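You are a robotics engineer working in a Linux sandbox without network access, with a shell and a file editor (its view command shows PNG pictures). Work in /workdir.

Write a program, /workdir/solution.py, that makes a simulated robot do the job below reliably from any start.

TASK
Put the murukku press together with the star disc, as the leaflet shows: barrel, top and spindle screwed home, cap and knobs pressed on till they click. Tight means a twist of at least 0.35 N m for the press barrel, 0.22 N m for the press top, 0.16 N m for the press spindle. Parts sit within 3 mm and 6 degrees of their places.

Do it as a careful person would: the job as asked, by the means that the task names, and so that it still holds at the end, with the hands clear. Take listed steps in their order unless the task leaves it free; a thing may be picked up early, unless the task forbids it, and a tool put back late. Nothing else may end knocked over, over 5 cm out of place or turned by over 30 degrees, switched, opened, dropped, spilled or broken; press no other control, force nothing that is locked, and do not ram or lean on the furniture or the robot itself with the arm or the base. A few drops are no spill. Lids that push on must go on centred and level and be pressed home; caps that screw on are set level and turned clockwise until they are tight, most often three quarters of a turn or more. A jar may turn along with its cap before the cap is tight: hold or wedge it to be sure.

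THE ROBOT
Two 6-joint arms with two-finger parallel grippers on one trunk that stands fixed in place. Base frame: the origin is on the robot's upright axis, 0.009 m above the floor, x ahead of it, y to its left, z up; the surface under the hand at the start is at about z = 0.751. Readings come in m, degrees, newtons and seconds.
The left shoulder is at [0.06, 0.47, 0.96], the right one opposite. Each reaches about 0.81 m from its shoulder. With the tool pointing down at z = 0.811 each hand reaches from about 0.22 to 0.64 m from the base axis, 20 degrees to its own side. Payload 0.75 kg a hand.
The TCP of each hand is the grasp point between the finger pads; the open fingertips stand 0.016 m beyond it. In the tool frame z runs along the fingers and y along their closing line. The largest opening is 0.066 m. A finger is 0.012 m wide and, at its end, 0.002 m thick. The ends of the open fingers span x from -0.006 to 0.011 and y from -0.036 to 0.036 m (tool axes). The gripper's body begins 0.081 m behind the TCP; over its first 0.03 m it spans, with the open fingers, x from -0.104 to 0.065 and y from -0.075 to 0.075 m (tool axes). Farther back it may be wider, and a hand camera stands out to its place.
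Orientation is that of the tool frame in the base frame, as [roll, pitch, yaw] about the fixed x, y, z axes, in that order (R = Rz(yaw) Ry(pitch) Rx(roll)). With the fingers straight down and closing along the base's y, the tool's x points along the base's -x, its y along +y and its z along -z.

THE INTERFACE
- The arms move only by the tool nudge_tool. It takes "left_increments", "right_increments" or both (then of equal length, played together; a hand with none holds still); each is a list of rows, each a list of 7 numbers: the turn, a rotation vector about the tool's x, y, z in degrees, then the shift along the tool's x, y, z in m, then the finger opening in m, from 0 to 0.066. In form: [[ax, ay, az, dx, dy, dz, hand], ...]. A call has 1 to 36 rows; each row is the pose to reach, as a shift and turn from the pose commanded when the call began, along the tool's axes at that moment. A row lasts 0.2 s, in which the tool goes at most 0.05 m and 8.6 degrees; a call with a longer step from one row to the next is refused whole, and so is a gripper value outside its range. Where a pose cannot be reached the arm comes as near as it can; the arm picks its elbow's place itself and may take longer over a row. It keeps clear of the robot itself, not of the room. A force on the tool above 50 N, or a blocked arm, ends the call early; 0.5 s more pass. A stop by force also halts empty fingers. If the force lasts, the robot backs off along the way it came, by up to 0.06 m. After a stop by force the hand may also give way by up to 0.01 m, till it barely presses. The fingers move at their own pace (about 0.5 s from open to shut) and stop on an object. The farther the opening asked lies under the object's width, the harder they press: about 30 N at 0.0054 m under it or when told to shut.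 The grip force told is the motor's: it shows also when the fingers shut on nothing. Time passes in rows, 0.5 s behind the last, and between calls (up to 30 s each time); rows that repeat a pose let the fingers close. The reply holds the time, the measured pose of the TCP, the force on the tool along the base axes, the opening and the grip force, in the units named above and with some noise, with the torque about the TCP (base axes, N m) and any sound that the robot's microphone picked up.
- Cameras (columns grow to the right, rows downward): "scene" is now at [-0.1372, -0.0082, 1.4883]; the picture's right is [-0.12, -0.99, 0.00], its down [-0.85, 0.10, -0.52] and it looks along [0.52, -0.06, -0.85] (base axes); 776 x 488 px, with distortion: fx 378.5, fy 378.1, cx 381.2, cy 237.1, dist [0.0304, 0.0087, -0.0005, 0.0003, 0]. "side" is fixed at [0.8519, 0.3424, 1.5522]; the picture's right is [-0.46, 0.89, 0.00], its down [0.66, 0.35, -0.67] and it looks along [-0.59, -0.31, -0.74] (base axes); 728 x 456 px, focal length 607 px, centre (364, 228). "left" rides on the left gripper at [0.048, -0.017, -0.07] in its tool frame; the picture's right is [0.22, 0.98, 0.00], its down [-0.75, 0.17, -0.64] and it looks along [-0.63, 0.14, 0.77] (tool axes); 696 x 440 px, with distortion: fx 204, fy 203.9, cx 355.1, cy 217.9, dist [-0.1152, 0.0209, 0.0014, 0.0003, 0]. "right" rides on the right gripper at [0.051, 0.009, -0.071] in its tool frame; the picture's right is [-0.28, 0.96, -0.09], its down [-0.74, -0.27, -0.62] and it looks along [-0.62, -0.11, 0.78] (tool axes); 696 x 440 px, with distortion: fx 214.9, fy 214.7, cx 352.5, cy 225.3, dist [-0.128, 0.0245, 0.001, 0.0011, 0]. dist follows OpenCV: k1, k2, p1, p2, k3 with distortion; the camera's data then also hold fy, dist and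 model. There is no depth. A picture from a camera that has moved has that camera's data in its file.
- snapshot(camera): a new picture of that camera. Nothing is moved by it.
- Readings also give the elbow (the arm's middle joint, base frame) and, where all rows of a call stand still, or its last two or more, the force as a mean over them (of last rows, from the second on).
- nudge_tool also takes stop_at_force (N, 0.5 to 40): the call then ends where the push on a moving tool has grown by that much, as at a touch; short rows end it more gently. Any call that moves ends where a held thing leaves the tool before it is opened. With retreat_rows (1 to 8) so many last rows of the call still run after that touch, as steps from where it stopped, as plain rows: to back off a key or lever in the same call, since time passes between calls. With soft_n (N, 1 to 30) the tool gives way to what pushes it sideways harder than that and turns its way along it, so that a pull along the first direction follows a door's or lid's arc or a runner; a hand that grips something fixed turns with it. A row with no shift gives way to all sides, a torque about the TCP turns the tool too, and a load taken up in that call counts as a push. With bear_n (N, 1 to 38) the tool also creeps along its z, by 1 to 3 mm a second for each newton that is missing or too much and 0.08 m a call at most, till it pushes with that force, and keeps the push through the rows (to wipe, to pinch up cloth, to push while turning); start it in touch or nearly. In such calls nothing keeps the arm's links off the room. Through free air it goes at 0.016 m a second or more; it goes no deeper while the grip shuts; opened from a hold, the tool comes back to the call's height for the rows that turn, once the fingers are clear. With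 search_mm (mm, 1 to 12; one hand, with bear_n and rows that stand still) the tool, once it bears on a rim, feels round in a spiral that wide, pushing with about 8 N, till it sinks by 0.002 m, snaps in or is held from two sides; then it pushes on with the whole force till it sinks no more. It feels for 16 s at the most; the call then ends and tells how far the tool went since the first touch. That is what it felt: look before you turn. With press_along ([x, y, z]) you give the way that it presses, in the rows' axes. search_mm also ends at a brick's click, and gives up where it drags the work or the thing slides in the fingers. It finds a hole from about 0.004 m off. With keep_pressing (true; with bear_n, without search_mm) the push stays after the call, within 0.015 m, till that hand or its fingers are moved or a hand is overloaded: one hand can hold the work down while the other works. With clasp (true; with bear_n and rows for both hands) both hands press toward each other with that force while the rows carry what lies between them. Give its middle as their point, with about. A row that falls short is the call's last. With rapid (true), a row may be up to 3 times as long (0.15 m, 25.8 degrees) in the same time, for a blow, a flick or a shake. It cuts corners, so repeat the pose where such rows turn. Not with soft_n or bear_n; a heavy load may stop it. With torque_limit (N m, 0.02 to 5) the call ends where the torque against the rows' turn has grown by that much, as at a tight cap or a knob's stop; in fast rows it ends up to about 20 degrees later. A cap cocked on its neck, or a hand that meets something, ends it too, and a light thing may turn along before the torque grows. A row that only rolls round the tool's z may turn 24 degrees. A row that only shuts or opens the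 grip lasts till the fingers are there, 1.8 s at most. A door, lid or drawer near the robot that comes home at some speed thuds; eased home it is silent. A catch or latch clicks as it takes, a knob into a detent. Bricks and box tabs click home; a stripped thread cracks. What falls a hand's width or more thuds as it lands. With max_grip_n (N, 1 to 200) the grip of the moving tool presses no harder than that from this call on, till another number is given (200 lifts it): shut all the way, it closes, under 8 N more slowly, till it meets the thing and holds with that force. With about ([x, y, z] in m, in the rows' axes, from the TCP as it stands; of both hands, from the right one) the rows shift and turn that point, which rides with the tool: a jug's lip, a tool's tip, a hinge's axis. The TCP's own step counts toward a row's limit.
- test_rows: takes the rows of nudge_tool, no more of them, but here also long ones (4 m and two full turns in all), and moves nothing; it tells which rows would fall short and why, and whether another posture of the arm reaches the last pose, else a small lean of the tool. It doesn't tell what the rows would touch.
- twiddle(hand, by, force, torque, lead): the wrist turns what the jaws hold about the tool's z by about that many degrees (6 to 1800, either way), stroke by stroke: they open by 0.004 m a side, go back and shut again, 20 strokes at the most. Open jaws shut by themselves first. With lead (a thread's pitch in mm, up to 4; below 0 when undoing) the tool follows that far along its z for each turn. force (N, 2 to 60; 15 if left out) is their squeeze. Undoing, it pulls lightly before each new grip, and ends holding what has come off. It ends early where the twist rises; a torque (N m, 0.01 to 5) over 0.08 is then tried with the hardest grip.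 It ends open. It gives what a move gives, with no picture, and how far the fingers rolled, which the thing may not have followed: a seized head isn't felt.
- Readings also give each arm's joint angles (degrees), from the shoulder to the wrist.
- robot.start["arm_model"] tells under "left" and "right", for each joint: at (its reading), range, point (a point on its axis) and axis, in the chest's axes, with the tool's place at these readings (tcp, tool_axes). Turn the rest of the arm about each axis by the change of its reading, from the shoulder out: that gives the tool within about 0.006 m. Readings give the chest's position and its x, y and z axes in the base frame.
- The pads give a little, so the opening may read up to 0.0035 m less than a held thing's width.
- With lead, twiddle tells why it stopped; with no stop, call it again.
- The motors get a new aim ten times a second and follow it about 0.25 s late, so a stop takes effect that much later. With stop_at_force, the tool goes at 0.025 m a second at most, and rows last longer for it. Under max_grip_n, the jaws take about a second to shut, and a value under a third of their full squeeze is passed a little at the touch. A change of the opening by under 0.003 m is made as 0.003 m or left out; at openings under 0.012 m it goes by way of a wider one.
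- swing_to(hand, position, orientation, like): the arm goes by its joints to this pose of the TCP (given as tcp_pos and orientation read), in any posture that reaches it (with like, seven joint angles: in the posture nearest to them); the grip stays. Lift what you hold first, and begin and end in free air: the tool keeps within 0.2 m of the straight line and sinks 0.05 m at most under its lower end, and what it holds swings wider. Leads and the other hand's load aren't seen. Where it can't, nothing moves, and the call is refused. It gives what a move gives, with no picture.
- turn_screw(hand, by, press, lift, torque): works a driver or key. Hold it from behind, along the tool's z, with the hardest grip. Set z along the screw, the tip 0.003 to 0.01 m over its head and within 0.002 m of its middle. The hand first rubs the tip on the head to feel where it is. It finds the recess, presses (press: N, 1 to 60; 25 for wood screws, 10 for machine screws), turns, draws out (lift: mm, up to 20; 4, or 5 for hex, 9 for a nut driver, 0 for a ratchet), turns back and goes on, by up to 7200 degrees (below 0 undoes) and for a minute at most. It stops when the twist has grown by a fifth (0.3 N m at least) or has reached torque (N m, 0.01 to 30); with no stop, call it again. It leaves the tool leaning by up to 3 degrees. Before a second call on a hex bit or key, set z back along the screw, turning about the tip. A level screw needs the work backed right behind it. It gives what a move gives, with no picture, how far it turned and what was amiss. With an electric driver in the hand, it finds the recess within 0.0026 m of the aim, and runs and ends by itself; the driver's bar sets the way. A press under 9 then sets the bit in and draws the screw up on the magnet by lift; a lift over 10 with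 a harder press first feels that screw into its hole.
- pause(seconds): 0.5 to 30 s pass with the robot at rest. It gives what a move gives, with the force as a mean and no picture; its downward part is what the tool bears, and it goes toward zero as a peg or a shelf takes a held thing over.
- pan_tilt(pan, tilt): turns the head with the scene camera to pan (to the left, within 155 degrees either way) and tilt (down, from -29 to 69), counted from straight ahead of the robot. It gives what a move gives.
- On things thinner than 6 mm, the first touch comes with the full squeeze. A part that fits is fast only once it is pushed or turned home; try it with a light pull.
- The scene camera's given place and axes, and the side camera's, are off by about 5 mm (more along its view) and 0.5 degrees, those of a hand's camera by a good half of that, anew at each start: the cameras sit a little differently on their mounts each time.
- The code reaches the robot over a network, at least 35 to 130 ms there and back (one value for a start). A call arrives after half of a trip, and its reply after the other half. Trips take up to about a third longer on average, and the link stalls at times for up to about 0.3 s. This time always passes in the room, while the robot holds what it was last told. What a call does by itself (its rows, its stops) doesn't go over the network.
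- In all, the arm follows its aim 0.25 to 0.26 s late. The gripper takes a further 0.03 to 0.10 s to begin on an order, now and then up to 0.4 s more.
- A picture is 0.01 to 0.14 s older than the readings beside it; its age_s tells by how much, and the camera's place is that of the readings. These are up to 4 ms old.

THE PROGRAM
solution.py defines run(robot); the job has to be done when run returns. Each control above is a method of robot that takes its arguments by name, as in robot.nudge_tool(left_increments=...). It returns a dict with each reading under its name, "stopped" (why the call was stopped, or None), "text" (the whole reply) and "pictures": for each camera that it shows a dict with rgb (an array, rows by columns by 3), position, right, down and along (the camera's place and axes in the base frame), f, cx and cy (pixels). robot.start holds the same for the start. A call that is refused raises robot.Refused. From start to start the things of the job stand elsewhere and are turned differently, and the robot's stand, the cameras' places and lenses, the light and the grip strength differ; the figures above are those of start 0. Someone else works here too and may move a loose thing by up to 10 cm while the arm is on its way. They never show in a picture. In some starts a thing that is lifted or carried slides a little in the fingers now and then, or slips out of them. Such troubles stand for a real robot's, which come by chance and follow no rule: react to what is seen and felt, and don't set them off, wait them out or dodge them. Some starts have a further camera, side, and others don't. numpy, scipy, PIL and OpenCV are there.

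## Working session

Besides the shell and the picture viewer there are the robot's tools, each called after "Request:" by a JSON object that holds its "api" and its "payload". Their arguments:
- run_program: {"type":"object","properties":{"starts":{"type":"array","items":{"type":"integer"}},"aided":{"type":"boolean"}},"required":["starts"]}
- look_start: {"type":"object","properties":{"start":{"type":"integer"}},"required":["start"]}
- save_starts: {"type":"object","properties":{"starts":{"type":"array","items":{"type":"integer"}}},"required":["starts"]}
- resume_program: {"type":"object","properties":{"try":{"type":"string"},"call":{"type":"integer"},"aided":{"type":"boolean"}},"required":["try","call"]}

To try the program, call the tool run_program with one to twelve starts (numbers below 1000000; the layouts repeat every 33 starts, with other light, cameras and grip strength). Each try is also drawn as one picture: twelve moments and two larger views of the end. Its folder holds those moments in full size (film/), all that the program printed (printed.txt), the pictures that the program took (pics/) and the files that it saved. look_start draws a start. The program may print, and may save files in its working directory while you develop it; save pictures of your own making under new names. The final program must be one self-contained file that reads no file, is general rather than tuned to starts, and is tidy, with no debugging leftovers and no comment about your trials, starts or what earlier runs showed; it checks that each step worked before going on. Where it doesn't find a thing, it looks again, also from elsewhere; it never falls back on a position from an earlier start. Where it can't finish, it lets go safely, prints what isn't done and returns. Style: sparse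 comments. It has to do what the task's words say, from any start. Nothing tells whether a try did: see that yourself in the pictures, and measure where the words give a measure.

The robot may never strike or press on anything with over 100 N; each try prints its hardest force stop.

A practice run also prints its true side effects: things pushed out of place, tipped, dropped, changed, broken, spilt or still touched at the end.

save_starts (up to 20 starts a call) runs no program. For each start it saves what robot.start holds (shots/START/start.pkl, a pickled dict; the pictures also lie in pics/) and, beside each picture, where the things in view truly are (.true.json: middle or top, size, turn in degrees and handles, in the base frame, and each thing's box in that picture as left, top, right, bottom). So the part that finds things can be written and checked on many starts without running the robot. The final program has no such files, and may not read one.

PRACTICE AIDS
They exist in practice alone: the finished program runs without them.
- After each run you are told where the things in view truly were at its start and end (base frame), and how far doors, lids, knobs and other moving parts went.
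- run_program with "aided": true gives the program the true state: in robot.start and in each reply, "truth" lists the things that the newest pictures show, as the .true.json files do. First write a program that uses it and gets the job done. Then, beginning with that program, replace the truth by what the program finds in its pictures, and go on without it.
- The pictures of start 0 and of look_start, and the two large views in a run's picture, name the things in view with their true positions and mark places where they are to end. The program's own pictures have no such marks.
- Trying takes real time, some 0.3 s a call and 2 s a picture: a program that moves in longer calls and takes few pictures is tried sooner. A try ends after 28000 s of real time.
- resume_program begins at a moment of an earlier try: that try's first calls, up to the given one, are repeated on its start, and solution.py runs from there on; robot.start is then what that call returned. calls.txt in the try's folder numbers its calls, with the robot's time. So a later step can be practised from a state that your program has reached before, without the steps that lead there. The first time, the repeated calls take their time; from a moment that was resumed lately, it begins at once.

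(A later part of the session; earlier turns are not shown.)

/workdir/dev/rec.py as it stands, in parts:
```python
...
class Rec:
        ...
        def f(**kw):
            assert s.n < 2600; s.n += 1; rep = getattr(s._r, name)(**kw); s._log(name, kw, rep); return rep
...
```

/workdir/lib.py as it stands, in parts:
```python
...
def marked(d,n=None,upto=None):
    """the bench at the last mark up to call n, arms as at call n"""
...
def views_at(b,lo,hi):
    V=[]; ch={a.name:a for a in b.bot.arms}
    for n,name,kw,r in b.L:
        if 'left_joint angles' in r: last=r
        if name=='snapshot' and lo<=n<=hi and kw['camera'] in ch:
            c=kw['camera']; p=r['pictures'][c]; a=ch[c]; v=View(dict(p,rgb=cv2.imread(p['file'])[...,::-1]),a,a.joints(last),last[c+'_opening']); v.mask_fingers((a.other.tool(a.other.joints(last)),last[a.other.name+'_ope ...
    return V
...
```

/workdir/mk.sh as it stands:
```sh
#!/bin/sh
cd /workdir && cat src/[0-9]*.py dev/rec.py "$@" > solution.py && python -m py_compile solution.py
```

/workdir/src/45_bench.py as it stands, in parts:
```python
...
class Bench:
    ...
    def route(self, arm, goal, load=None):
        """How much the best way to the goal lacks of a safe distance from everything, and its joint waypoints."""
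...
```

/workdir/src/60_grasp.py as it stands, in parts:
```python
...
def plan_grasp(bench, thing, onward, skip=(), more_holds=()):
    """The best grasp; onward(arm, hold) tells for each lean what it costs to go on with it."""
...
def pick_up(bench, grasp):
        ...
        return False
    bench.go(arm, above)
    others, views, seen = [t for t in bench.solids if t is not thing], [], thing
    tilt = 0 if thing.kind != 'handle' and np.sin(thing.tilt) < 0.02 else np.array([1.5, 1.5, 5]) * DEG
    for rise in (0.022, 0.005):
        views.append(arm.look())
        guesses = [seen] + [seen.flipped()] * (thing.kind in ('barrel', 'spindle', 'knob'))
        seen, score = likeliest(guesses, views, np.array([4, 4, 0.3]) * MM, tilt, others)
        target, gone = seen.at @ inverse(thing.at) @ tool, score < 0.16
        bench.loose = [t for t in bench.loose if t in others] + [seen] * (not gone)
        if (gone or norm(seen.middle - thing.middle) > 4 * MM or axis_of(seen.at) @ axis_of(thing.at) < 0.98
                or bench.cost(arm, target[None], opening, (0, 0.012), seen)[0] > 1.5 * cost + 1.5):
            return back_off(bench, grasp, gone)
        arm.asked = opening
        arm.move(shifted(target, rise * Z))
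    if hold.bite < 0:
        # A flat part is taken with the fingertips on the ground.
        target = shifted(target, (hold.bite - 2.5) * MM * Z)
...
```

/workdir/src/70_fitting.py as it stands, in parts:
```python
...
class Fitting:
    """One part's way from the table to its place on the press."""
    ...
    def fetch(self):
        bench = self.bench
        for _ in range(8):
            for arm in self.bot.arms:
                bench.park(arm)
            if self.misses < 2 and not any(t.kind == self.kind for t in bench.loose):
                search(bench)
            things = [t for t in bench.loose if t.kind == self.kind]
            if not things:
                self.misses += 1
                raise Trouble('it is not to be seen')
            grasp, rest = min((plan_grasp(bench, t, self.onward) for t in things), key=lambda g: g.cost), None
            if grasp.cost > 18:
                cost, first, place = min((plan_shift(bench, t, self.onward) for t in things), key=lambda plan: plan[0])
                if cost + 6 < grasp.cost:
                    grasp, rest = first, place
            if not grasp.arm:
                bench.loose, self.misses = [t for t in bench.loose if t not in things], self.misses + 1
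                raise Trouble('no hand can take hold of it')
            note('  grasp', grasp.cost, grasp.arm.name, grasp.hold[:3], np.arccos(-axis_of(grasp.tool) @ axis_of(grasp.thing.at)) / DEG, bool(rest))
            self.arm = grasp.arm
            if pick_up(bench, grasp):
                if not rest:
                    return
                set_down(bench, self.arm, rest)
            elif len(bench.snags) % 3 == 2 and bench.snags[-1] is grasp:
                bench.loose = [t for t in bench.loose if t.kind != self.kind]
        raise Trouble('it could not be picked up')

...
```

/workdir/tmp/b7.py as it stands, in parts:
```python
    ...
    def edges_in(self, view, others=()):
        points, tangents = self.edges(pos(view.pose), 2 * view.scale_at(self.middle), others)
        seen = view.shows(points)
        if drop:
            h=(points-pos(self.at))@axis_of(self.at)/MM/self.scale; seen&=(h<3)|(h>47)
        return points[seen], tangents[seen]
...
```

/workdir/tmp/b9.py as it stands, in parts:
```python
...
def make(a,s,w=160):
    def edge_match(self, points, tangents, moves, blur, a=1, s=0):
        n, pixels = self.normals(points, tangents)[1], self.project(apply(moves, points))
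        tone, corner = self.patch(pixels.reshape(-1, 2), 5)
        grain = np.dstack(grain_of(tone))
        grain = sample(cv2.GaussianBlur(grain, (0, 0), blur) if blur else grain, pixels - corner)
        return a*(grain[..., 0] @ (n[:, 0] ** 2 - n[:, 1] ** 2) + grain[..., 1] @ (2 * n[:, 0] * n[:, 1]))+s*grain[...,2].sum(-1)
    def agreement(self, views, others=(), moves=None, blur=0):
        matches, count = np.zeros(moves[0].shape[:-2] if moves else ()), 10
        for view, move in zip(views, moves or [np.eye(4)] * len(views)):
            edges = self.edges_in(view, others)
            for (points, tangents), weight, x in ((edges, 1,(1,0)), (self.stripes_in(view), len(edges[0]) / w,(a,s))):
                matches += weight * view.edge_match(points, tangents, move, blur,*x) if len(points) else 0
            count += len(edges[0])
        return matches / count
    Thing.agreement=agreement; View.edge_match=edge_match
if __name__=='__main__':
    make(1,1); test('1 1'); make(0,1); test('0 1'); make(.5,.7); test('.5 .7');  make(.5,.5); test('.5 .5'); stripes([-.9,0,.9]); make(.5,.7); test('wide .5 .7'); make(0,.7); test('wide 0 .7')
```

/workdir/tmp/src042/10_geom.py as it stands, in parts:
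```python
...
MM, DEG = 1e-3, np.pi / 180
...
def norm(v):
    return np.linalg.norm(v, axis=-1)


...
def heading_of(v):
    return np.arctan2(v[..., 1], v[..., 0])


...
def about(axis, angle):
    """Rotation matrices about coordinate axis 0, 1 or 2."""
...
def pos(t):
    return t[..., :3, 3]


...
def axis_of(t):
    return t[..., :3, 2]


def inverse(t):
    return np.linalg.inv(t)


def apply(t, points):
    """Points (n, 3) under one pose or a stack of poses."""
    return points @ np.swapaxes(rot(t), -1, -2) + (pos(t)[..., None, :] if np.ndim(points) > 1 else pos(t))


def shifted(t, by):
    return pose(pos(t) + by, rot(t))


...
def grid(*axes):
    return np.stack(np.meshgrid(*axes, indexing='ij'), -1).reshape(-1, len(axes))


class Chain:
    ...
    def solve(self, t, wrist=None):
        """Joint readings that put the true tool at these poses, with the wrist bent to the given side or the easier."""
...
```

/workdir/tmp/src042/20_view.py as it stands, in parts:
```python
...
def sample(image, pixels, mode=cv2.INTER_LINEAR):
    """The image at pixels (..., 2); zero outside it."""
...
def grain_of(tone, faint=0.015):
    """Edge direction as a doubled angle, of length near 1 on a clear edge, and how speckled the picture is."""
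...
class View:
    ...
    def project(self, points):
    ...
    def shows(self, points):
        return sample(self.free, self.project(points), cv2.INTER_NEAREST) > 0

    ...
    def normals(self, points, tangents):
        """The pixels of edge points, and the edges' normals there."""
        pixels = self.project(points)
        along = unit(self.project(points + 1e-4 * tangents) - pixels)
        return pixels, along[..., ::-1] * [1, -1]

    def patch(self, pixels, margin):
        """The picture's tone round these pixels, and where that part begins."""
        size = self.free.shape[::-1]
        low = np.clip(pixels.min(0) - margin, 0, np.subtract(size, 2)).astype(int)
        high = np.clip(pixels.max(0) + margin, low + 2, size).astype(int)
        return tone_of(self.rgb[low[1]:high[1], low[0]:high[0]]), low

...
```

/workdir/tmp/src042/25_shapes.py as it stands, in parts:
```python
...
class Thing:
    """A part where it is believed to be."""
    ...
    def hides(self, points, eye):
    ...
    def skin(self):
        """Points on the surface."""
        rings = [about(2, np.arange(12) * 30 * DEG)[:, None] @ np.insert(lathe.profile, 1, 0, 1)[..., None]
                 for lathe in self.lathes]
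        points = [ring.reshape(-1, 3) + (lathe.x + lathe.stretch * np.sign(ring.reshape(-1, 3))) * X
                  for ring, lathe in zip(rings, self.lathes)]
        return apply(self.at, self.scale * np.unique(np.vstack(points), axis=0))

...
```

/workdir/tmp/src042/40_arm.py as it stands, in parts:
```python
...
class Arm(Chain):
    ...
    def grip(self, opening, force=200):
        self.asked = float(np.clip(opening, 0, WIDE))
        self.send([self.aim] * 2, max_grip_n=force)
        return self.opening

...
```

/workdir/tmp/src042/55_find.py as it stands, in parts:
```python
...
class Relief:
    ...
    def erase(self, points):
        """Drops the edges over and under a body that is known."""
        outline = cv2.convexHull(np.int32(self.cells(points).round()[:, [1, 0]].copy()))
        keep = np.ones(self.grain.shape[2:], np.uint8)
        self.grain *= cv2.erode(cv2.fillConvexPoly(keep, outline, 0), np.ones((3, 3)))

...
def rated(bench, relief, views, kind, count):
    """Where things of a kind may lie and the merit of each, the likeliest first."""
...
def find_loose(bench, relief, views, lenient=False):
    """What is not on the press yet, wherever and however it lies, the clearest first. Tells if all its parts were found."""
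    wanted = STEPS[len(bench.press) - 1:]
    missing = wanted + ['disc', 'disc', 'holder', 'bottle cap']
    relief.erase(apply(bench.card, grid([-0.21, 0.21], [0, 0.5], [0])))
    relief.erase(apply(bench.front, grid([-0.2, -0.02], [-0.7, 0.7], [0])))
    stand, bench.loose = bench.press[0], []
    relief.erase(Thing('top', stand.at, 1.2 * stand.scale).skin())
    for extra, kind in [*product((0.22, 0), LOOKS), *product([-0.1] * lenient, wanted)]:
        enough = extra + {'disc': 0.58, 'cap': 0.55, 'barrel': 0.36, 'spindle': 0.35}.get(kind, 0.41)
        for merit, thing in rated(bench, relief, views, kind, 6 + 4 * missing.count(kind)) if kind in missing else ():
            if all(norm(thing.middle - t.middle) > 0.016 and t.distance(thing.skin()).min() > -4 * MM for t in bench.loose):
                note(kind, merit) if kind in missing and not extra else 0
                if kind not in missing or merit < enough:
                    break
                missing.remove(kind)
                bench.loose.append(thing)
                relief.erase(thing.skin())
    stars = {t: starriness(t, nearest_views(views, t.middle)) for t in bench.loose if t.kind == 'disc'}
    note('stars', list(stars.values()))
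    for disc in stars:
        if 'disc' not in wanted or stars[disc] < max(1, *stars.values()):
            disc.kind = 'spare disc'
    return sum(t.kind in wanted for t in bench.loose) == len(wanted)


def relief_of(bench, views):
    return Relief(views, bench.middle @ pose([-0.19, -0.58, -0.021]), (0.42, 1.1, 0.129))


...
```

```bash
cd /workdir && cat > tmp/e2.py <<'E'
from tmp.ed import *
fun('25','stripes_in','''
    def thread_in(self, view, others):
        """Points on the spindle's thread, which glitters."""
        facing = heading_of(apply(inverse(self.at), pos(view.pose)))
        angle, height = grid(facing + np.array([-0.55, 0, 0.55]), np.arange(3, 47, 1.7) * MM).T
        points = apply(self.at, self.scale * (5.5 * MM * about(2, angle)[..., 0] + height[:, None] * Z))
        return points[np.all([view.shows(points), *(~t.hides(points, pos(view.pose)) for t in others)], 0)]
''')
fun('25','agreement','''
    def agreement(self, views, others=(), moves=None, blur=0):
        """How well the views' edges bear the thing out, from 0 to 1; or that after each of some small moves a view."""
        matches, count = np.zeros(moves[0].shape[:-2] if moves else ()), 10
        for view, move in zip(views, moves or [np.eye(4)] * len(views)):
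            points, tangents = self.edges_in(view, others)
            if len(points):
                (x, y), grain = view.normals(points, tangents)[1].T, view.grain_at(apply(move, points), blur)
                matches += grain[..., 0] @ (x * x - y * y) + grain[..., 1] @ (2 * x * y)
                count += len(points)
            thread = self.thread_in(view, others) if self.kind == 'spindle' else ()
            if len(thread):
                matches += len(points) / 200 * view.grain_at(apply(move, thread), blur)[..., 2].sum(-1)
        return matches / count
''')
fun('20','edge_match','''
    def grain_at(self, points, blur):
        pixels = self.project(points)
        tone, corner = self.patch(pixels.reshape(-1, 2), 5)
        grain = np.dstack(grain_of(tone))
        return sample(cv2.GaussianBlur(grain, (0, 0), blur) if blur else grain, pixels - corner)
''')
sub('60',"score < 0.16\n","score < (0.16 if bench.snags else 0.27)\n")
sub('70',"for _ in range(8):\n            for arm","for number in range(8):\n            for arm")
sub('70',"elif len(bench.snags) % 3 == 2 and bench.snags[-1] is grasp:","elif number % 3 == 2:")
E
cp -r src tmp/src043pre; PYTHONPATH=. python tmp/e2.py; grep -n "edge_match\|stripes" src/*.py; head -4 lib.py
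cat > tmp/b10.py <<'E'
from lib import *
import glob
D=sorted(glob.glob('runs/04[12]_start*'))[int(sys.argv[1])::2]
for d in D:
    d=d[5:]; b=marked(d,92); V=views_at(b,1,91); R=relief_of(b,V); t=[t for t in b.loose if t.kind=='spindle'][0]
    R.erase(apply(b.card, grid([-0.21, 0.21], [0, 0.5], [0]))); R.erase(apply(b.front, grid([-0.2, -0.02], [-0.7, 0.7], [0]))); R.erase(Thing('top', b.press[0].at, 1.2 * b.scale).skin())
    b.loose.remove(t)
    for x in b.loose: R.erase(x.skin())
    F=rated(b,R,V,'spindle',10); near=[(m,x) for m,x in F if norm(x.middle-t.middle)<.02]
    R.erase(t.skin()); G=rated(b,R,V,'spindle',6)
    print(d,'right %.2f'%max([m for m,x in near if axis_of(x.at)@axis_of(t.at)>.9]+[0]),'flip %.2f'%max([m for m,x in near if axis_of(x.at)@axis_of(t.at)<.9]+[0]),'false %.2f'%G[0][0],(G[0][1].middle-b.press[0].middle).round(2),((F[0][1].middle-t.middle)/MM).round(),flush=True)
E
(./py tmp/b10.py 0 > tmp/o0.txt 2>&1 & ./py tmp/b10.py 1 > tmp/o1.txt 2>&1; wait); cat tmp/o0.txt tmp/o1.txt
```

```text
import glob as _g, pickle, time, sys, os
for _f in sorted(_g.glob('/workdir/src/[0-9]*.py')): exec(compile(open(_f).read(), _f, 'exec'))
np.set_printoptions(precision=2,suppress=True,linewidth=200)
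from tmp.tab import load as truth_of
041_start33 right 0.87 flip 0.56 false 0.25 [-0.15  0.16 -0.03] [-1.  0.  0.]
041_start35 right 0.82 flip 0.65 false 0.28 [-0.11 -0.2  -0.03] [-0. -0.  0.]
041_start38 right 0.78 flip 0.53 false 0.22 [-0.12 -0.17 -0.02] [-0.  1.  1.]
041_start48 right 0.80 flip 0.54 false 0.18 [-0.12  0.46 -0.03] [ 0.  0. -0.]
Traceback (most recent call last):
  File "/workdir/tmp/b10.py", line 5, in <module>
    d=d[5:]; b=marked(d,92); V=views_at(b,1,91); R=relief_of(b,V); t=[t for t in b.loose if t.kind=='spindle'][0]
               ~~~~~~^^^^^^
  File "/workdir/lib.py", line 56, in marked
    m=max(k for k in (int(f.split('_')[-1][:-4]) for f in _g.glob('runs/%s/mark_*.pkl'%d)) if k<=n); S=pickle.load(open('runs/%s/mark_%d.pkl'%(d,m),'rb'))
ValueError: max() iterable argument is empty
Traceback (most recent call last):
  File "/workdir/tmp/b10.py", line 5, in <module>
    d=d[5:]; b=marked(d,92); V=views_at(b,1,91); R=relief_of(b,V); t=[t for t in b.loose if t.kind=='spindle'][0]
               ~~~~~~^^^^^^
  File "/workdir/lib.py", line 56, in marked
    m=max(k for k in (int(f.split('_')[-1][:-4]) for f in _g.glob('runs/%s/mark_*.pkl'%d)) if k<=n); S=pickle.load(open('runs/%s/mark_%d.pkl'%(d,m),'rb'))
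ValueError: max() iterable argument is empty
```

```bash
cd /workdir && sed -i "s|b=marked(d,92); V=views_at(b,1,91)|m=[int(l.split()[2]) for l in open('runs/'+d+'/out.txt') if l.startswith('MARK survey')][0]; b=marked(d,m); V=views_at(b,max(m-100,1),m)|" tmp/b10.py; (./py tmp/b10.py 0 > tmp/o0.txt 2>&1 & ./py tmp/b10.py 1 > tmp/o1.txt 2>&1; wait); cat tmp/o0.txt tmp/o1.txt
```

```text
041_start33 right 0.87 flip 0.56 false 0.25 [-0.15  0.16 -0.03] [-1.  0.  0.]
041_start35 right 0.82 flip 0.65 false 0.28 [-0.11 -0.2  -0.03] [-0. -0.  0.]
041_start38 right 0.78 flip 0.53 false 0.22 [-0.12 -0.17 -0.02] [-0.  1.  1.]
041_start48 right 0.80 flip 0.54 false 0.18 [-0.12  0.46 -0.03] [ 0.  0. -0.]
041_start51 right 0.94 flip 0.61 false 0.33 [-0.13 -0.13 -0.03] [ 0. -0. -2.]
041_start76 right 0.78 flip 0.48 false 0.32 [-0.02  0.06 -0.03] [ 0. -0.  0.]
042_start34 right 0.86 flip 0.60 false 0.16 [ 0.12  0.31 -0.02] [-0. -0. -0.]
042_start51 right 0.98 flip 0.63 false 0.28 [-0.12 -0.25 -0.03] [-0.  0.  0.]
042_start70 right 0.83 flip 0.53 false 0.16 [-0.17  0.21 -0.03] [0. 0. 0.]
042_start74 right 1.00 flip 0.66 false 0.13 [-0.21 -0.4  -0.01] [-0.  0.  1.]
042_start77 right 0.88 flip 0.59 false 0.17 [-0.17  0.08 -0.02] [-0. -0.  0.]
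042_start80 right 1.05 flip 0.58 false 0.22 [-0.15 -0.53  0.01] [-0. -0. -0.]
041_start34 right 0.82 flip 0.54 false -0.11 [ 0.12  0.34 -0.02] [-0.  0. -0.]
041_start36 right 0.75 flip 0.46 false 0.30 [ 0.12 -0.51 -0.03] [-0.  0.  0.]
041_start39 right 0.94 flip 0.73 false 0.31 [-0.14  0.09 -0.03] [-0.  0. -0.]
041_start50 right 0.81 flip 0.60 false 0.21 [-0.07 -0.29 -0.03] [0. 0. 0.]
041_start70 right 0.79 flip 0.57 false 0.23 [-0.19  0.36 -0.03] [-0.  0.  0.]
041_start79 right 0.87 flip 0.58 false 0.06 [-0.16 -0.09 -0.03] [ 0. -0.  0.]
042_start50 right 0.88 flip 0.59 false -0.02 [-0.08 -0.29 -0.02] [ 2. -1. -3.]
042_start52 right 0.92 flip 0.52 false 0.25 [ 0.11  0.24 -0.02] [-0.  0. -0.]
042_start73 right 1.08 flip 0.66 false 0.22 [-0.14 -0.06 -0.02] [ 0. -0. -0.]
042_start75 right 1.00 flip 0.71 false 0.30 [-0.15 -0.12 -0.03] [-0. -0. -0.]
042_start78 right 0.99 flip 0.69 false 0.22 [ 0.16  0.45 -0.02] [-0. -0. -0.]
042_start82 right 0.94 flip 0.46 false 0.22 [-0.22  0.37 -0.03] [-0.  0. -0.]
```

```bash
cd /workdir && PYTHONPATH=. python - <<'E'
from tmp.ed import *
sub('55',"'spindle': 0.35}","'spindle': 0.48}")
E
cat > tmp/b2.py <<'E'
from lib import *
b=marked('042_start74',784); f=Fitting(b,'knob')
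t=[t for t in b.loose if t.kind=='knob'][0]
for k in range(4):
    g=plan_grasp(b,t,f.onward); arm=g.arm
    arm.grip(g.opening+.01)
    q=arm.solve(shifted(g.tool,.045*Z),arm.solve(g.tool)[4]); print(g.cost,arm.name,axis_of(g.tool),b.route(arm,q)[0]/MM); b.snags.append(g)
E
./py tmp/b2.py; ./mk.sh dev/main.py; rm -rf tmp/src043pre; cp -r src tmp/src043; df -h /workdir | tail -1; du -sh runs
```

```text
1.7197504252272382 right [ 0.  0. -1.] 13.838643619426671
4.4242358134885045 right [-0.15 -0.52 -0.84] 0.0
4.706143778304122 right [ 0.  0. -1.] 1.603523027421512
6.14561590317418 left [-0.26 -0.62 -0.74] 0.0
/dev/vda        252G  9.7G   72G  12% /
7.6G	runs
```

Request:
{"api": "run_program", "payload": {"starts": [20,21,22,23,24,25,26,27,28,29,30,31]}}

```text
start 20: the program ran to its end; ended at 1596 s after 1118 calls; force stops 0; side effects: none; picture: runs/043_start20/film.png
truly, at the start (base frame, m): press stand middle [0.378, -0.14, 0.798], turned -86.0 degrees; star disc middle [0.339, 0.096, 0.776], turned -94.0 degrees; press piston middle [0.418, 0.105, 0.803], turned 26.0 degrees; cross handle middle [0.441, -0.422, 0.779], turned -69.0 degrees; press barrel middle [0.448, 0.212, 0.79], turned 57.0 degrees; press top middle [0.405, 0.024, 0.783], turned -3.0 degrees; press spindle middle [0.322, -0.493, 0.769], turned -96.0 degrees; spindle cap middle [0.27, -0.126, 0.765], turned 134.0 degrees; wooden knob middle [0.464, -0.283, 0.779], turned 144.0 degrees; wooden knob middle [0.261, -0.446, 0.779], turned -99.0 degrees; ribbon disc middle [0.333, 0.021, 0.776], turned -93.0 degrees; spindle board middle [0.385, -0.373, 0.778], turned -109.0 degrees; disc board middle [0.385, 0.09, 0.766], turned -93.0 degrees; pinhole disc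 middle [0.341, 0.164, 0.776], turned -93.0 degrees; murukku leaflet middle [0.575, -0.026, 0.891], turned -95.0 degrees; big kneading bowl middle [0.701, -0.35, 0.813], turned -95.0 degrees
truly, at the end (base frame, m): press stand middle [0.379, -0.14, 0.798], turned -160.0 degrees; star disc middle [0.379, -0.141, 0.826], turned -127.0 degrees; press piston middle [0.378, -0.14, 0.865], turned -51.0 degrees; cross handle middle [0.379, -0.14, 0.979], turned 62.0 degrees; press barrel middle [0.379, -0.14, 0.866], turned -171.0 degrees; press top middle [0.379, -0.14, 0.909], turned 123.0 degrees; press spindle middle [0.379, -0.14, 0.944], turned -58.0 degrees; spindle cap middle [0.379, -0.14, 0.985], turned -116.0 degrees; wooden knob middle [0.353, -0.188, 0.991], turned -156.0 degrees; wooden knob middle [0.405, -0.092, 0.991], turned -172.0 degrees; press lever middle [0.486, 0.576, 0.826], turned to -0.0 degrees (shut 0.0, open 140.0); press plate middle [0.458, 0.555, 0.792], turned to -0.0 degrees (shut 0.0, open 112.0); puri press middle [0.457, 0.555, 0.793], turned -54.0 degrees; spindle board middle [0.374, -0.37, 0.778], turned -105.0 degrees; bottle cap middle [0.478, -0.64, 0.777], turned 27.0 degrees
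truly, parts that move: press lever turns from 0 (shut) to 140 (open) degrees: -0 at the start, -0 to -0 on the way, -0 at the end; press plate turns from 0 (shut) to 112 (open) degrees: -0 at the start, -0 to -0 on the way, -0 at the end
handle: stopped (right hand): the held thing left the tool; the commanded pose is now the measured one

start 21: the program ran to its end; ended at 1343 s after 835 calls; force stops 0; side effects: none; picture: runs/043_start21/film.png
truly, at the start (base frame, m): press stand middle [0.384, -0.212, 0.794], turned -78.0 degrees; star disc middle [0.323, 0.022, 0.777], turned 82.0 degrees; press piston middle [0.399, 0.038, 0.801], turned 77.0 degrees; cross handle middle [0.29, -0.496, 0.777], turned 71.0 degrees; press barrel middle [0.428, 0.187, 0.784], turned -45.0 degrees; press top middle [0.403, -0.052, 0.782], turned -143.0 degrees; press spindle middle [0.507, -0.362, 0.768], turned -103.0 degrees; spindle cap middle [0.283, -0.164, 0.764], turned -12.0 degrees; wooden knob middle [0.257, -0.317, 0.769], turned -131.0 degrees; wooden knob middle [0.26, -0.21, 0.769], turned -139.0 degrees; ribbon disc middle [0.32, -0.048, 0.777], turned -90.0 degrees; disc board middle [0.37, 0.025, 0.768], turned -90.0 degrees; pinhole disc middle [0.32, 0.099, 0.777], turned -90.0 degrees; murukku leaflet middle [0.567, -0.072, 0.891], turned -90.0 degrees; spindle board middle [0.371, -0.405, 0.776], turned -90.0 degrees
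truly, at the end (base frame, m): press stand middle [0.38, -0.216, 0.794], turned -143.0 degrees; star disc middle [0.381, -0.215, 0.819], turned 95.0 degrees; press piston middle [0.38, -0.215, 0.854], turned -20.0 degrees; cross handle middle [0.381, -0.216, 0.957], turned -110.0 degrees; press barrel middle [0.38, -0.216, 0.855], turned -101.0 degrees; press top middle [0.38, -0.216, 0.894], turned -172.0 degrees; press spindle middle [0.38, -0.216, 0.926], turned -167.0 degrees; spindle cap middle [0.38, -0.216, 0.963], turned -124.0 degrees; wooden knob middle [0.397, -0.169, 0.967], turned -155.0 degrees; wooden knob middle [0.364, -0.262, 0.967], turned 168.0 degrees; press lever middle [0.412, 0.459, 0.826], turned to -0.0 degrees (shut 0.0, open 140.0); press plate middle [0.393, 0.488, 0.792], turned to -0.0 degrees (shut 0.0, open 112.0); puri press middle [0.393, 0.49, 0.793], turned -149.0 degrees; spindle board middle [0.371, -0.405, 0.776], turned -90.0 degrees; bottle cap middle [0.517, -0.687, 0.777], turned 22.0 degrees
truly, parts that move: press lever turns from 0 (shut) to 140 (open) degrees: -0 at the start, -0 to -0 on the way, -0 at the end; press plate turns from 0 (shut) to 112 (open) degrees: -0 at the start, -0 to -0 on the way, -0 at the end

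start 22: the program ran to its end; ended at 1197 s after 736 calls; force stops 0; side effects: none; picture: runs/043_start22/film.png
truly, at the start (base frame, m): press stand middle [0.42, -0.059, 0.79], turned -69.0 degrees; star disc middle [0.379, 0.16, 0.771], turned -91.0 degrees; press piston middle [0.51, 0.327, 0.788], turned 15.0 degrees; cross handle middle [0.477, -0.242, 0.772], turned -158.0 degrees; press barrel middle [0.463, 0.232, 0.798], turned 172.0 degrees; press top middle [0.464, 0.118, 0.776], turned 172.0 degrees; press spindle middle [0.552, -0.343, 0.762], turned 4.0 degrees; spindle cap middle [0.326, -0.409, 0.758], turned 18.0 degrees; wooden knob middle [0.538, -0.268, 0.763], turned 107.0 degrees; wooden knob middle [0.297, -0.343, 0.763], turned -100.0 degrees; ribbon disc middle [0.374, 0.088, 0.771], turned -91.0 degrees; pinhole disc middle [0.375, 0.231, 0.771], turned -91.0 degrees; disc board middle [0.428, 0.158, 0.761], turned -91.0 degrees; spindle board middle [0.422, -0.277, 0.771], turned -92.0 degrees; murukku leaflet middle [0.631, 0.049, 0.885], turned -93.0 degrees
truly, at the end (base frame, m): press stand middle [0.422, -0.06, 0.79], turned -72.0 degrees; star disc middle [0.422, -0.061, 0.817], turned 171.0 degrees; press piston middle [0.422, -0.06, 0.854], turned -90.0 degrees; cross handle middle [0.422, -0.06, 0.964], turned -133.0 degrees; press barrel middle [0.422, -0.06, 0.856], turned -97.0 degrees; press top middle [0.422, -0.06, 0.897], turned 2.0 degrees; press spindle middle [0.422, -0.06, 0.931], turned 106.0 degrees; spindle cap middle [0.422, -0.06, 0.971], turned 155.0 degrees; wooden knob middle [0.386, -0.099, 0.976], turned -42.0 degrees; wooden knob middle [0.457, -0.021, 0.976], turned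 -162.0 degrees; press lever middle [0.514, 0.594, 0.819], turned to -0.0 degrees (shut 0.0, open 140.0); press plate middle [0.484, 0.613, 0.785], turned to -0.0 degrees (shut 0.0, open 112.0); puri press middle [0.484, 0.614, 0.786], turned -124.0 degrees; bottle cap middle [0.561, -0.566, 0.77], turned -23.0 degrees; pinhole disc middle [0.375, 0.231, 0.771], turned -91.0 degrees; spindle board middle [0.421, -0.274, 0.771], turned -92.0 degrees
truly, parts that move: press lever turns from 0 (shut) to 140 (open) degrees: -0 at the start, -0 to -0 on the way, -0 at the end; press plate turns from 0 (shut) to 112 (open) degrees: -0 at the start, -0 to -0 on the way, -0 at the end

start 23: the program ran to its end; ended at 1448 s after 943 calls; force stops 0; side effects: none; picture: runs/043_start23/film.png
truly, at the start (base frame, m): press stand middle [0.457, 0.039, 0.805], turned -91.0 degrees; star disc middle [0.45, 0.233, 0.785], turned -79.0 degrees; press piston middle [0.541, 0.205, 0.812], turned -35.0 degrees; cross handle middle [0.466, -0.26, 0.787], turned -77.0 degrees; press barrel middle [0.529, 0.287, 0.813], turned -96.0 degrees; press top middle [0.556, 0.384, 0.783], turned -97.0 degrees; press spindle middle [0.417, -0.117, 0.785], turned -155.0 degrees; spindle cap middle [0.343, -0.262, 0.781], turned -71.0 degrees; wooden knob middle [0.354, -0.175, 0.786], turned -32.0 degrees; wooden knob middle [0.401, -0.343, 0.778], turned -177.0 degrees; ribbon disc middle [0.438, 0.165, 0.785], turned -98.0 degrees; pinhole disc middle [0.459, 0.307, 0.785], turned -98.0 degrees; disc board middle [0.498, 0.229, 0.775], turned -98.0 degrees; spindle board middle [0.429, -0.185, 0.786], turned -107.0 degrees; murukku leaflet middle [0.678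, 0.1, 0.899], turned -99.0 degrees
truly, at the end (base frame, m): press stand middle [0.441, 0.043, 0.805], turned 174.0 degrees; star disc middle [0.441, 0.043, 0.833], turned 105.0 degrees; press piston middle [0.441, 0.044, 0.872], turned -114.0 degrees; cross handle middle [0.441, 0.043, 0.985], turned -150.0 degrees; press barrel middle [0.441, 0.043, 0.873], turned -119.0 degrees; press top middle [0.441, 0.043, 0.916], turned -163.0 degrees; press spindle middle [0.441, 0.043, 0.951], turned 30.0 degrees; spindle cap middle [0.441, 0.043, 0.992], turned 4.0 degrees; wooden knob middle [0.394, 0.016, 0.997], turned -166.0 degrees; wooden knob middle [0.488, 0.07, 0.997], turned -147.0 degrees; bottle cap middle [0.532, -0.497, 0.784], turned -58.0 degrees; pinhole disc middle [0.458, 0.308, 0.785], turned -98.0 degrees; press plate middle [0.6, 0.674, 0.8], turned to -0.0 degrees (shut 0.0, open 112.0)
truly, parts that move: press plate turns from 0 (shut) to 112 (open) degrees: -0 at the start, -0 to -0 on the way, -0 at the end; press lever turns from 0 (shut) to 140 (open) degrees: -0 at the start, -0 to -0 on the way, -0 at the end

start 24: the program ran to its end; ended at 1507 s after 981 calls; force stops 0; side effects: big bowl was pushed out of place; dough was pushed out of place; picture: runs/043_start24/film.png
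truly, at the start (base frame, m): press stand middle [0.421, -0.015, 0.797], turned -104.0 degrees; star disc middle [0.412, 0.197, 0.774], turned -80.0 degrees; press piston middle [0.504, 0.217, 0.802], turned -105.0 degrees; cross handle middle [0.505, -0.24, 0.769], turned 73.0 degrees; press barrel middle [0.554, 0.35, 0.785], turned 137.0 degrees; press top middle [0.503, 0.126, 0.781], turned 147.0 degrees; press spindle middle [0.416, -0.363, 0.773], turned -75.0 degrees; spindle cap middle [0.34, 0.196, 0.763], turned 8.0 degrees; wooden knob middle [0.288, -0.38, 0.769], turned -20.0 degrees; wooden knob middle [0.467, -0.141, 0.777], turned 30.0 degrees; ribbon disc middle [0.396, 0.124, 0.774], turned -101.0 degrees; disc board middle [0.461, 0.189, 0.765], turned -101.0 degrees; pinhole disc middle [0.425, 0.274, 0.774], turned -101.0 degrees; spindle board middle [0.378, -0.236, 0.777], turned -100.0 degrees; murukku leaflet middle [0.636, 0.056, 0.889], turned -101.0 degrees
truly, at the end (base frame, m): press stand middle [0.417, -0.015, 0.797], turned -161.0 degrees; star disc middle [0.418, -0.015, 0.825], turned 138.0 degrees; press piston middle [0.417, -0.015, 0.865], turned -178.0 degrees; cross handle middle [0.418, -0.015, 0.98], turned 0.0 degrees; press barrel middle [0.417, -0.015, 0.866], turned -15.0 degrees; press top middle [0.417, -0.015, 0.91], turned 84.0 degrees; press spindle middle [0.417, -0.015, 0.945], turned -1.0 degrees; spindle cap middle [0.417, -0.015, 0.987], turned -67.0 degrees; wooden knob middle [0.473, -0.014, 0.993], turned -95.0 degrees; wooden knob middle [0.362, -0.015, 0.993], turned -155.0 degrees; bottle cap middle [0.479, -0.536, 0.775], turned -13.0 degrees; pinhole disc middle [0.425, 0.274, 0.774], turned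 -101.0 degrees; press plate middle [0.57, 0.64, 0.79], turned to -0.0 degrees (shut 0.0, open 112.0); spindle board middle [0.379, -0.235, 0.777], turned -100.0 degrees; press lever middle [0.602, 0.654, 0.824], turned to -0.0 degrees (shut 0.0, open 140.0); puri press middle [0.569, 0.641, 0.791], turned -70.0 degrees
truly, parts that move: press plate turns from 0 (shut) to 112 (open) degrees: -0 at the start, -0 to -0 on the way, -0 at the end; press lever turns from 0 (shut) to 140 (open) degrees: -0 at the start, -0 to -0 on the way, -0 at the end

start 25: the simulator could not run this start; take another

start 26: the program ran to its end; ended at 1380 s after 896 calls; force stops 0; side effects: none; picture: runs/043_start26/film.png
truly, at the start (base frame, m): press stand middle [0.398, -0.104, 0.797], turned -74.0 degrees; star disc middle [0.34, 0.112, 0.779], turned 101.0 degrees; press piston middle [0.429, 0.114, 0.803], turned 12.0 degrees; cross handle middle [0.293, -0.431, 0.771], turned 103.0 degrees; press barrel middle [0.423, 0.184, 0.805], turned -26.0 degrees; press top middle [0.426, 0.047, 0.784], turned 11.0 degrees; press spindle middle [0.532, -0.345, 0.769], turned -170.0 degrees; spindle cap middle [0.375, -0.415, 0.773], turned -113.0 degrees; wooden knob middle [0.428, -0.234, 0.778], turned 161.0 degrees; wooden knob middle [0.536, -0.314, 0.77], turned -103.0 degrees; ribbon disc middle [0.343, 0.037, 0.779], turned -89.0 degrees; pinhole disc middle [0.339, 0.193, 0.779], turned -89.0 degrees; disc board middle [0.387, 0.116, 0.768], turned -89.0 degrees; spindle board middle [0.407, -0.334, 0.778], turned -88.0 degrees; murukku leaflet middle [0.592, 0.014, 0.892], turned -88.0 degrees
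truly, at the end (base frame, m): press stand middle [0.398, -0.098, 0.797], turned 43.0 degrees; star disc middle [0.398, -0.096, 0.823], turned 148.0 degrees; press piston middle [0.398, -0.097, 0.86], turned -11.0 degrees; cross handle middle [0.398, -0.098, 0.968], turned 21.0 degrees; press barrel middle [0.398, -0.098, 0.861], turned -176.0 degrees; press top middle [0.398, -0.098, 0.902], turned -52.0 degrees; press spindle middle [0.398, -0.098, 0.935], turned -100.0 degrees; spindle cap middle [0.398, -0.098, 0.974], turned 50.0 degrees; wooden knob middle [0.446, -0.079, 0.98], turned -87.0 degrees; wooden knob middle [0.349, -0.116, 0.98], turned -137.0 degrees; press lever middle [0.45, 0.58, 0.827], turned to -0.0 degrees (shut 0.0, open 140.0); press plate middle [0.416, 0.568, 0.793], turned to -0.0 degrees (shut 0.0, open 112.0); puri press middle [0.415, 0.569, 0.793], turned -72.0 degrees; spindle board middle [0.407, -0.334, 0.778], turned -88.0 degrees; bottle cap middle [0.565, -0.609, 0.777], turned 31.0 degrees; pinhole disc middle [0.339, 0.193, 0.779], turned -89.0 degrees
truly, parts that move: press lever turns from 0 (shut) to 140 (open) degrees: -0 at the start, -0 to -0 on the way, -0 at the end; press plate turns from 0 (shut) to 112 (open) degrees: -0 at the start, -0 to -0 on the way, -0 at the end

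start 27: the program ran to its end; ended at 735 s after 561 calls; force stops 1, the hardest at 50 N; side effects: none; picture: runs/043_start27/film.png
truly, at the start (base frame, m): press stand middle [0.488, -0.003, 0.805], turned -122.0 degrees; star disc middle [0.493, 0.214, 0.785], turned 70.0 degrees; press piston middle [0.572, 0.179, 0.812], turned -90.0 degrees; cross handle middle [0.494, -0.374, 0.787], turned -87.0 degrees; press barrel middle [0.572, 0.266, 0.802], turned 69.0 degrees; press top middle [0.524, 0.379, 0.783], turned -139.0 degrees; press spindle middle [0.384, -0.239, 0.784], turned -123.0 degrees; spindle cap middle [0.417, -0.2, 0.78], turned 171.0 degrees; wooden knob middle [0.463, -0.168, 0.786], turned -81.0 degrees; wooden knob middle [0.493, -0.252, 0.786], turned 33.0 degrees; spindle board middle [0.443, -0.252, 0.786], turned -104.0 degrees; ribbon disc middle [0.473, 0.143, 0.785], turned -102.0 degrees; pinhole disc middle [0.502, 0.283, 0.785], turned -102.0 degrees; disc board middle [0.533, 0.204, 0.775], turned -102.0 degrees; murukku leaflet middle [0.709, 0.069, 0.899], turned -101.0 degrees
truly, at the end (base frame, m): press stand middle [0.504, 0.003, 0.805], turned -121.0 degrees; star disc middle [0.506, 0.002, 0.834], turned -3.0 degrees; press piston middle [0.572, 0.179, 0.812], turned -90.0 degrees; cross handle middle [0.494, -0.374, 0.787], turned -87.0 degrees; press barrel middle [0.509, -0.003, 0.88], turned -177.0 degrees; press top middle [0.524, 0.379, 0.783], turned -139.0 degrees; press spindle middle [0.384, -0.239, 0.784], turned -123.0 degrees; spindle cap middle [0.417, -0.2, 0.78], turned 171.0 degrees; wooden knob middle [0.463, -0.168, 0.786], turned -81.0 degrees; wooden knob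 middle [0.493, -0.252, 0.786], turned 33.0 degrees; bottle cap middle [0.527, -0.527, 0.784], turned 20.0 degrees; pinhole disc middle [0.502, 0.283, 0.785], turned -102.0 degrees; spindle board middle [0.443, -0.252, 0.786], turned -104.0 degrees
truly, parts that move: press lever turns from 0 (shut) to 140 (open) degrees: -0 at the start, -0 to -0 on the way, -0 at the end; press plate turns from 0 (shut) to 112 (open) degrees: -0 at the start, -0 to -0 on the way, -0 at the end
barrel: the fingers did not close on it
barrel: it is not to be seen
barrel: it is not to be seen
barrel: it is not to be seen
barrel: it is not to be seen
barrel: it is not to be seen
barrel: it is not to be seen

start 28: the program ran to its end; ended at 1254 s after 820 calls; force stops 0; side effects: none; picture: runs/043_start28/film.png
truly, at the start (base frame, m): press stand middle [0.456, -0.149, 0.799], turned -81.0 degrees; star disc middle [0.362, 0.034, 0.78], turned -88.0 degrees; press piston middle [0.443, 0.064, 0.806], turned 115.0 degrees; cross handle middle [0.555, -0.512, 0.773], turned -10.0 degrees; press barrel middle [0.423, 0.182, 0.788], turned 174.0 degrees; press top middle [0.471, -0.001, 0.785], turned 172.0 degrees; press spindle middle [0.415, -0.375, 0.779], turned -177.0 degrees; spindle cap middle [0.44, -0.43, 0.775], turned -104.0 degrees; wooden knob middle [0.557, -0.341, 0.78], turned -38.0 degrees; wooden knob middle [0.591, -0.413, 0.772], turned -123.0 degrees; pinhole disc middle [0.352, 0.109, 0.78], turned -80.0 degrees; ribbon disc middle [0.378, -0.034, 0.78], turned -80.0 degrees; spindle board middle [0.467, -0.362, 0.78], turned -80.0 degrees; disc board middle [0.417, 0.046, 0.77], turned -80.0 degrees; murukku leaflet middle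 [0.626, -0.01, 0.893], turned -81.0 degrees; big kneading bowl middle [0.825, -0.295, 0.815], turned -81.0 degrees
truly, at the end (base frame, m): press stand middle [0.452, -0.159, 0.799], turned -96.0 degrees; star disc middle [0.452, -0.158, 0.827], turned -137.0 degrees; press piston middle [0.452, -0.158, 0.866], turned 149.0 degrees; cross handle middle [0.452, -0.159, 0.979], turned 7.0 degrees; press barrel middle [0.452, -0.159, 0.867], turned -153.0 degrees; press top middle [0.452, -0.159, 0.91], turned -28.0 degrees; press spindle middle [0.452, -0.159, 0.944], turned 9.0 degrees; spindle cap middle [0.452, -0.159, 0.985], turned 6.0 degrees; wooden knob middle [0.506, -0.152, 0.991], turned -110.0 degrees; wooden knob middle [0.398, -0.165, 0.991], turned -161.0 degrees; press lever middle [0.409, 0.522, 0.828], turned to -0.0 degrees (shut 0.0, open 140.0); press plate middle [0.376, 0.512, 0.794], turned to -0.0 degrees (shut 0.0, open 112.0); puri press middle [0.375, 0.513, 0.794], turned -76.0 degrees; spindle board middle [0.467, -0.362, 0.78], turned -80.0 degrees
truly, parts that move: press lever turns from 0 (shut) to 140 (open) degrees: -0 at the start, -0 to -0 on the way, -0 at the end; press plate turns from 0 (shut) to 112 (open) degrees: -0 at the start, -0 to -0 on the way, -0 at the end

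start 29: the program ran to its end; ended at 2207 s after 1524 calls; force stops 0; side effects: mp left is still touched; picture: runs/043_start29/film.png
truly, at the start (base frame, m): press stand middle [0.307, -0.061, 0.79], turned -80.0 degrees; star disc middle [0.272, 0.138, 0.773], turned -99.0 degrees; press piston middle [0.358, 0.178, 0.797], turned -98.0 degrees; cross handle middle [0.368, -0.276, 0.773], turned 39.0 degrees; press barrel middle [0.338, 0.326, 0.779], turned -166.0 degrees; press top middle [0.349, 0.071, 0.777], turned -12.0 degrees; press spindle middle [0.256, -0.482, 0.763], turned 52.0 degrees; spindle cap middle [0.254, -0.331, 0.767], turned -47.0 degrees; wooden knob middle [0.268, -0.175, 0.767], turned 124.0 degrees; wooden knob middle [0.349, -0.196, 0.772], turned -145.0 degrees; spindle board middle [0.319, -0.294, 0.772], turned -93.0 degrees; ribbon disc middle [0.268, 0.062, 0.773], turned -92.0 degrees; murukku leaflet middle [0.517, 0.036, 0.887], turned -92.0 degrees; disc board middle [0.323, 0.139, 0.763], turned -92.0 degrees; pinhole disc middle [0.273, 0.22, 0.773], turned -92.0 degrees; big kneading bowl middle [0.66, -0.281, 0.809], turned -92.0 degrees
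truly, at the end (base frame, m): press stand middle [0.208, 0.036, 0.789], turned 152.0 degrees; star disc middle [0.209, 0.035, 0.815], turned -114.0 degrees; press piston middle [0.208, 0.037, 0.85], turned 75.0 degrees; cross handle middle [0.206, 0.039, 0.955], turned 108.0 degrees; press barrel middle [0.208, 0.037, 0.852], turned 163.0 degrees; press top middle [0.207, 0.037, 0.891], turned 16.0 degrees; press spindle middle [0.207, 0.038, 0.923], turned 108.0 degrees; spindle cap middle [0.206, 0.039, 0.962], turned -121.0 degrees; wooden knob middle [0.185, 0.061, 0.781], turned -177.0 degrees; wooden knob middle [0.221, -0.009, 0.967], turned -151.0 degrees; press lever middle [0.394, 0.619, 0.821], turned to -0.0 degrees (shut 0.0, open 140.0); press plate middle [0.36, 0.612, 0.787], turned to -0.0 degrees (shut 0.0, open 112.0); puri press middle [0.359, 0.613, 0.788], turned -80.0 degrees; bottle cap middle [0.459, -0.564, 0.772], turned 15.0 degrees; spindle board middle [0.318, -0.294, 0.772], turned -93.0 degrees; pinhole disc middle [0.27, 0.244, 0.755], turned -84.0 degrees
truly, parts that move: press lever turns from 0 (shut) to 140 (open) degrees: -0 at the start, -0 to -0 on the way, -0 at the end; press plate turns from 0 (shut) to 112 (open) degrees: -0 at the start, -0 to -0 on the way, -0 at the end
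knob: the press is not where it was
knob: it is not seen on the press
knob: it is not seen in the fingers
knob: stopped in row 6 (left hand): the held thing left the tool; the commanded pose is now the measured one
knob: it is not to be seen
knob: it is not to be seen
knob: it is not to be seen

start 30: the program ran to its end; ended at 1452 s after 987 calls; force stops 0; side effects: none; picture: runs/043_start30/film.png
truly, at the start (base frame, m): press stand middle [0.41, -0.164, 0.804], turned -95.0 degrees; star disc middle [0.36, 0.052, 0.783], turned 94.0 degrees; press piston middle [0.443, 0.123, 0.81], turned 30.0 degrees; cross handle middle [0.397, -0.543, 0.782], turned -55.0 degrees; press barrel middle [0.444, 0.232, 0.793], turned 99.0 degrees; press top middle [0.446, -0.006, 0.789], turned -37.0 degrees; press spindle middle [0.346, -0.405, 0.783], turned -127.0 degrees; spindle cap middle [0.521, -0.317, 0.771], turned -33.0 degrees; wooden knob middle [0.291, -0.146, 0.776], turned -80.0 degrees; wooden knob middle [0.341, -0.531, 0.776], turned -71.0 degrees; pinhole disc middle [0.355, 0.134, 0.783], turned -90.0 degrees; disc board middle [0.403, 0.053, 0.773], turned -90.0 degrees; ribbon disc middle [0.354, -0.028, 0.782], turned -90.0 degrees; murukku leaflet middle [0.599, -0.046, 0.897], turned -90.0 degrees; spindle board middle [0.398, -0.391, 0.784], turned -93.0 degrees
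truly, at the end (base frame, m): press stand middle [0.408, -0.163, 0.804], turned -104.0 degrees; star disc middle [0.408, -0.163, 0.833], turned 33.0 degrees; press piston middle [0.408, -0.164, 0.872], turned 68.0 degrees; cross handle middle [0.408, -0.163, 0.988], turned 9.0 degrees; press barrel middle [0.408, -0.163, 0.873], turned -158.0 degrees; press top middle [0.408, -0.163, 0.917], turned 178.0 degrees; press spindle middle [0.408, -0.163, 0.953], turned -111.0 degrees; spindle cap middle [0.408, -0.163, 0.995], turned 5.0 degrees; wooden knob middle [0.353, -0.172, 1.0], turned 90.0 degrees; wooden knob middle [0.463, -0.155, 1.0], turned 172.0 degrees; press lever middle [0.454, 0.533, 0.832], turned to -0.0 degrees (shut 0.0, open 140.0); press plate middle [0.423, 0.515, 0.798], turned to -0.0 degrees (shut 0.0, open 112.0); puri press middle [0.422, 0.516, 0.798], turned -61.0 degrees; spindle board middle [0.398, -0.391, 0.784], turned -93.0 degrees; bottle cap middle [0.557, -0.644, 0.782], turned -19.0 degrees
truly, parts that move: press lever turns from 0 (shut) to 140 (open) degrees: -0 at the start, -0 to -0 on the way, -0 at the end; press plate turns from 0 (shut) to 112 (open) degrees: -0 at the start, -0 to -0 on the way, -0 at the end
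top: stopped (right hand): the held thing left the tool; the commanded pose is now the measured one

start 31: the program ran to its end; ended at 1464 s after 982 calls; force stops 0; side effects: none; picture: runs/043_start31/film.png
truly, at the start (base frame, m): press stand middle [0.379, -0.102, 0.795], turned -85.0 degrees; star disc middle [0.318, 0.122, 0.777], turned -76.0 degrees; press piston middle [0.407, 0.112, 0.802], turned -67.0 degrees; cross handle middle [0.484, -0.346, 0.77], turned -84.0 degrees; press barrel middle [0.41, 0.223, 0.791], turned 69.0 degrees; press top middle [0.437, 0.043, 0.782], turned -11.0 degrees; press spindle middle [0.254, -0.059, 0.768], turned -85.0 degrees; spindle cap middle [0.257, -0.367, 0.764], turned 53.0 degrees; wooden knob middle [0.442, -0.272, 0.777], turned -65.0 degrees; wooden knob middle [0.237, -0.417, 0.77], turned -127.0 degrees; spindle board middle [0.365, -0.304, 0.777], turned -99.0 degrees; pinhole disc middle [0.327, 0.198, 0.777], turned -93.0 degrees; ribbon disc middle [0.32, 0.052, 0.778], turned -93.0 degrees; disc board middle [0.376, 0.122, 0.767], turned -93.0 degrees; murukku leaflet middle [0.568, 0.015, 0.891], turned -93.0 degrees; big kneading bowl middle [0.705, -0.304, 0.814], turned -93.0 degrees
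truly, at the end (base frame, m): press stand middle [0.375, -0.102, 0.795], turned -133.0 degrees; star disc middle [0.375, -0.102, 0.821], turned 156.0 degrees; press piston middle [0.376, -0.103, 0.857], turned -47.0 degrees; cross handle middle [0.375, -0.102, 0.963], turned -114.0 degrees; press barrel middle [0.375, -0.102, 0.859], turned -1.0 degrees; press top middle [0.375, -0.102, 0.899], turned -137.0 degrees; press spindle middle [0.375, -0.102, 0.931], turned -54.0 degrees; spindle cap middle [0.257, -0.367, 0.764], turned 53.0 degrees; wooden knob middle [0.442, -0.272, 0.777], turned -65.0 degrees; wooden knob middle [0.237, -0.417, 0.77], turned -127.0 degrees; press lever middle [0.456, 0.568, 0.826], turned to -0.0 degrees (shut 0.0, open 140.0); press plate middle [0.432, 0.594, 0.792], turned to -0.0 degrees (shut 0.0, open 112.0); puri press middle [0.433, 0.595, 0.793], turned -139.0 degrees; spindle board middle [0.365, -0.304, 0.777], turned -99.0 degrees; bottle cap middle [0.503, -0.603, 0.777], turned -1.0 degrees; pinhole disc middle [0.326, 0.198, 0.777], turned -93.0 degrees
truly, parts that move: press lever turns from 0 (shut) to 140 (open) degrees: -0 at the start, -0 to -0 on the way, -0 at the end; press plate turns from 0 (shut) to 112 (open) degrees: -0 at the start, -0 to -0 on the way, -0 at the end
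cap: no hand can take hold of it
cap: no hand can take hold of it
cap: it is not to be seen
cap: it is not to be seen
cap: it is not to be seen
cap: it is not to be seen
cap: it is not to be seen
```

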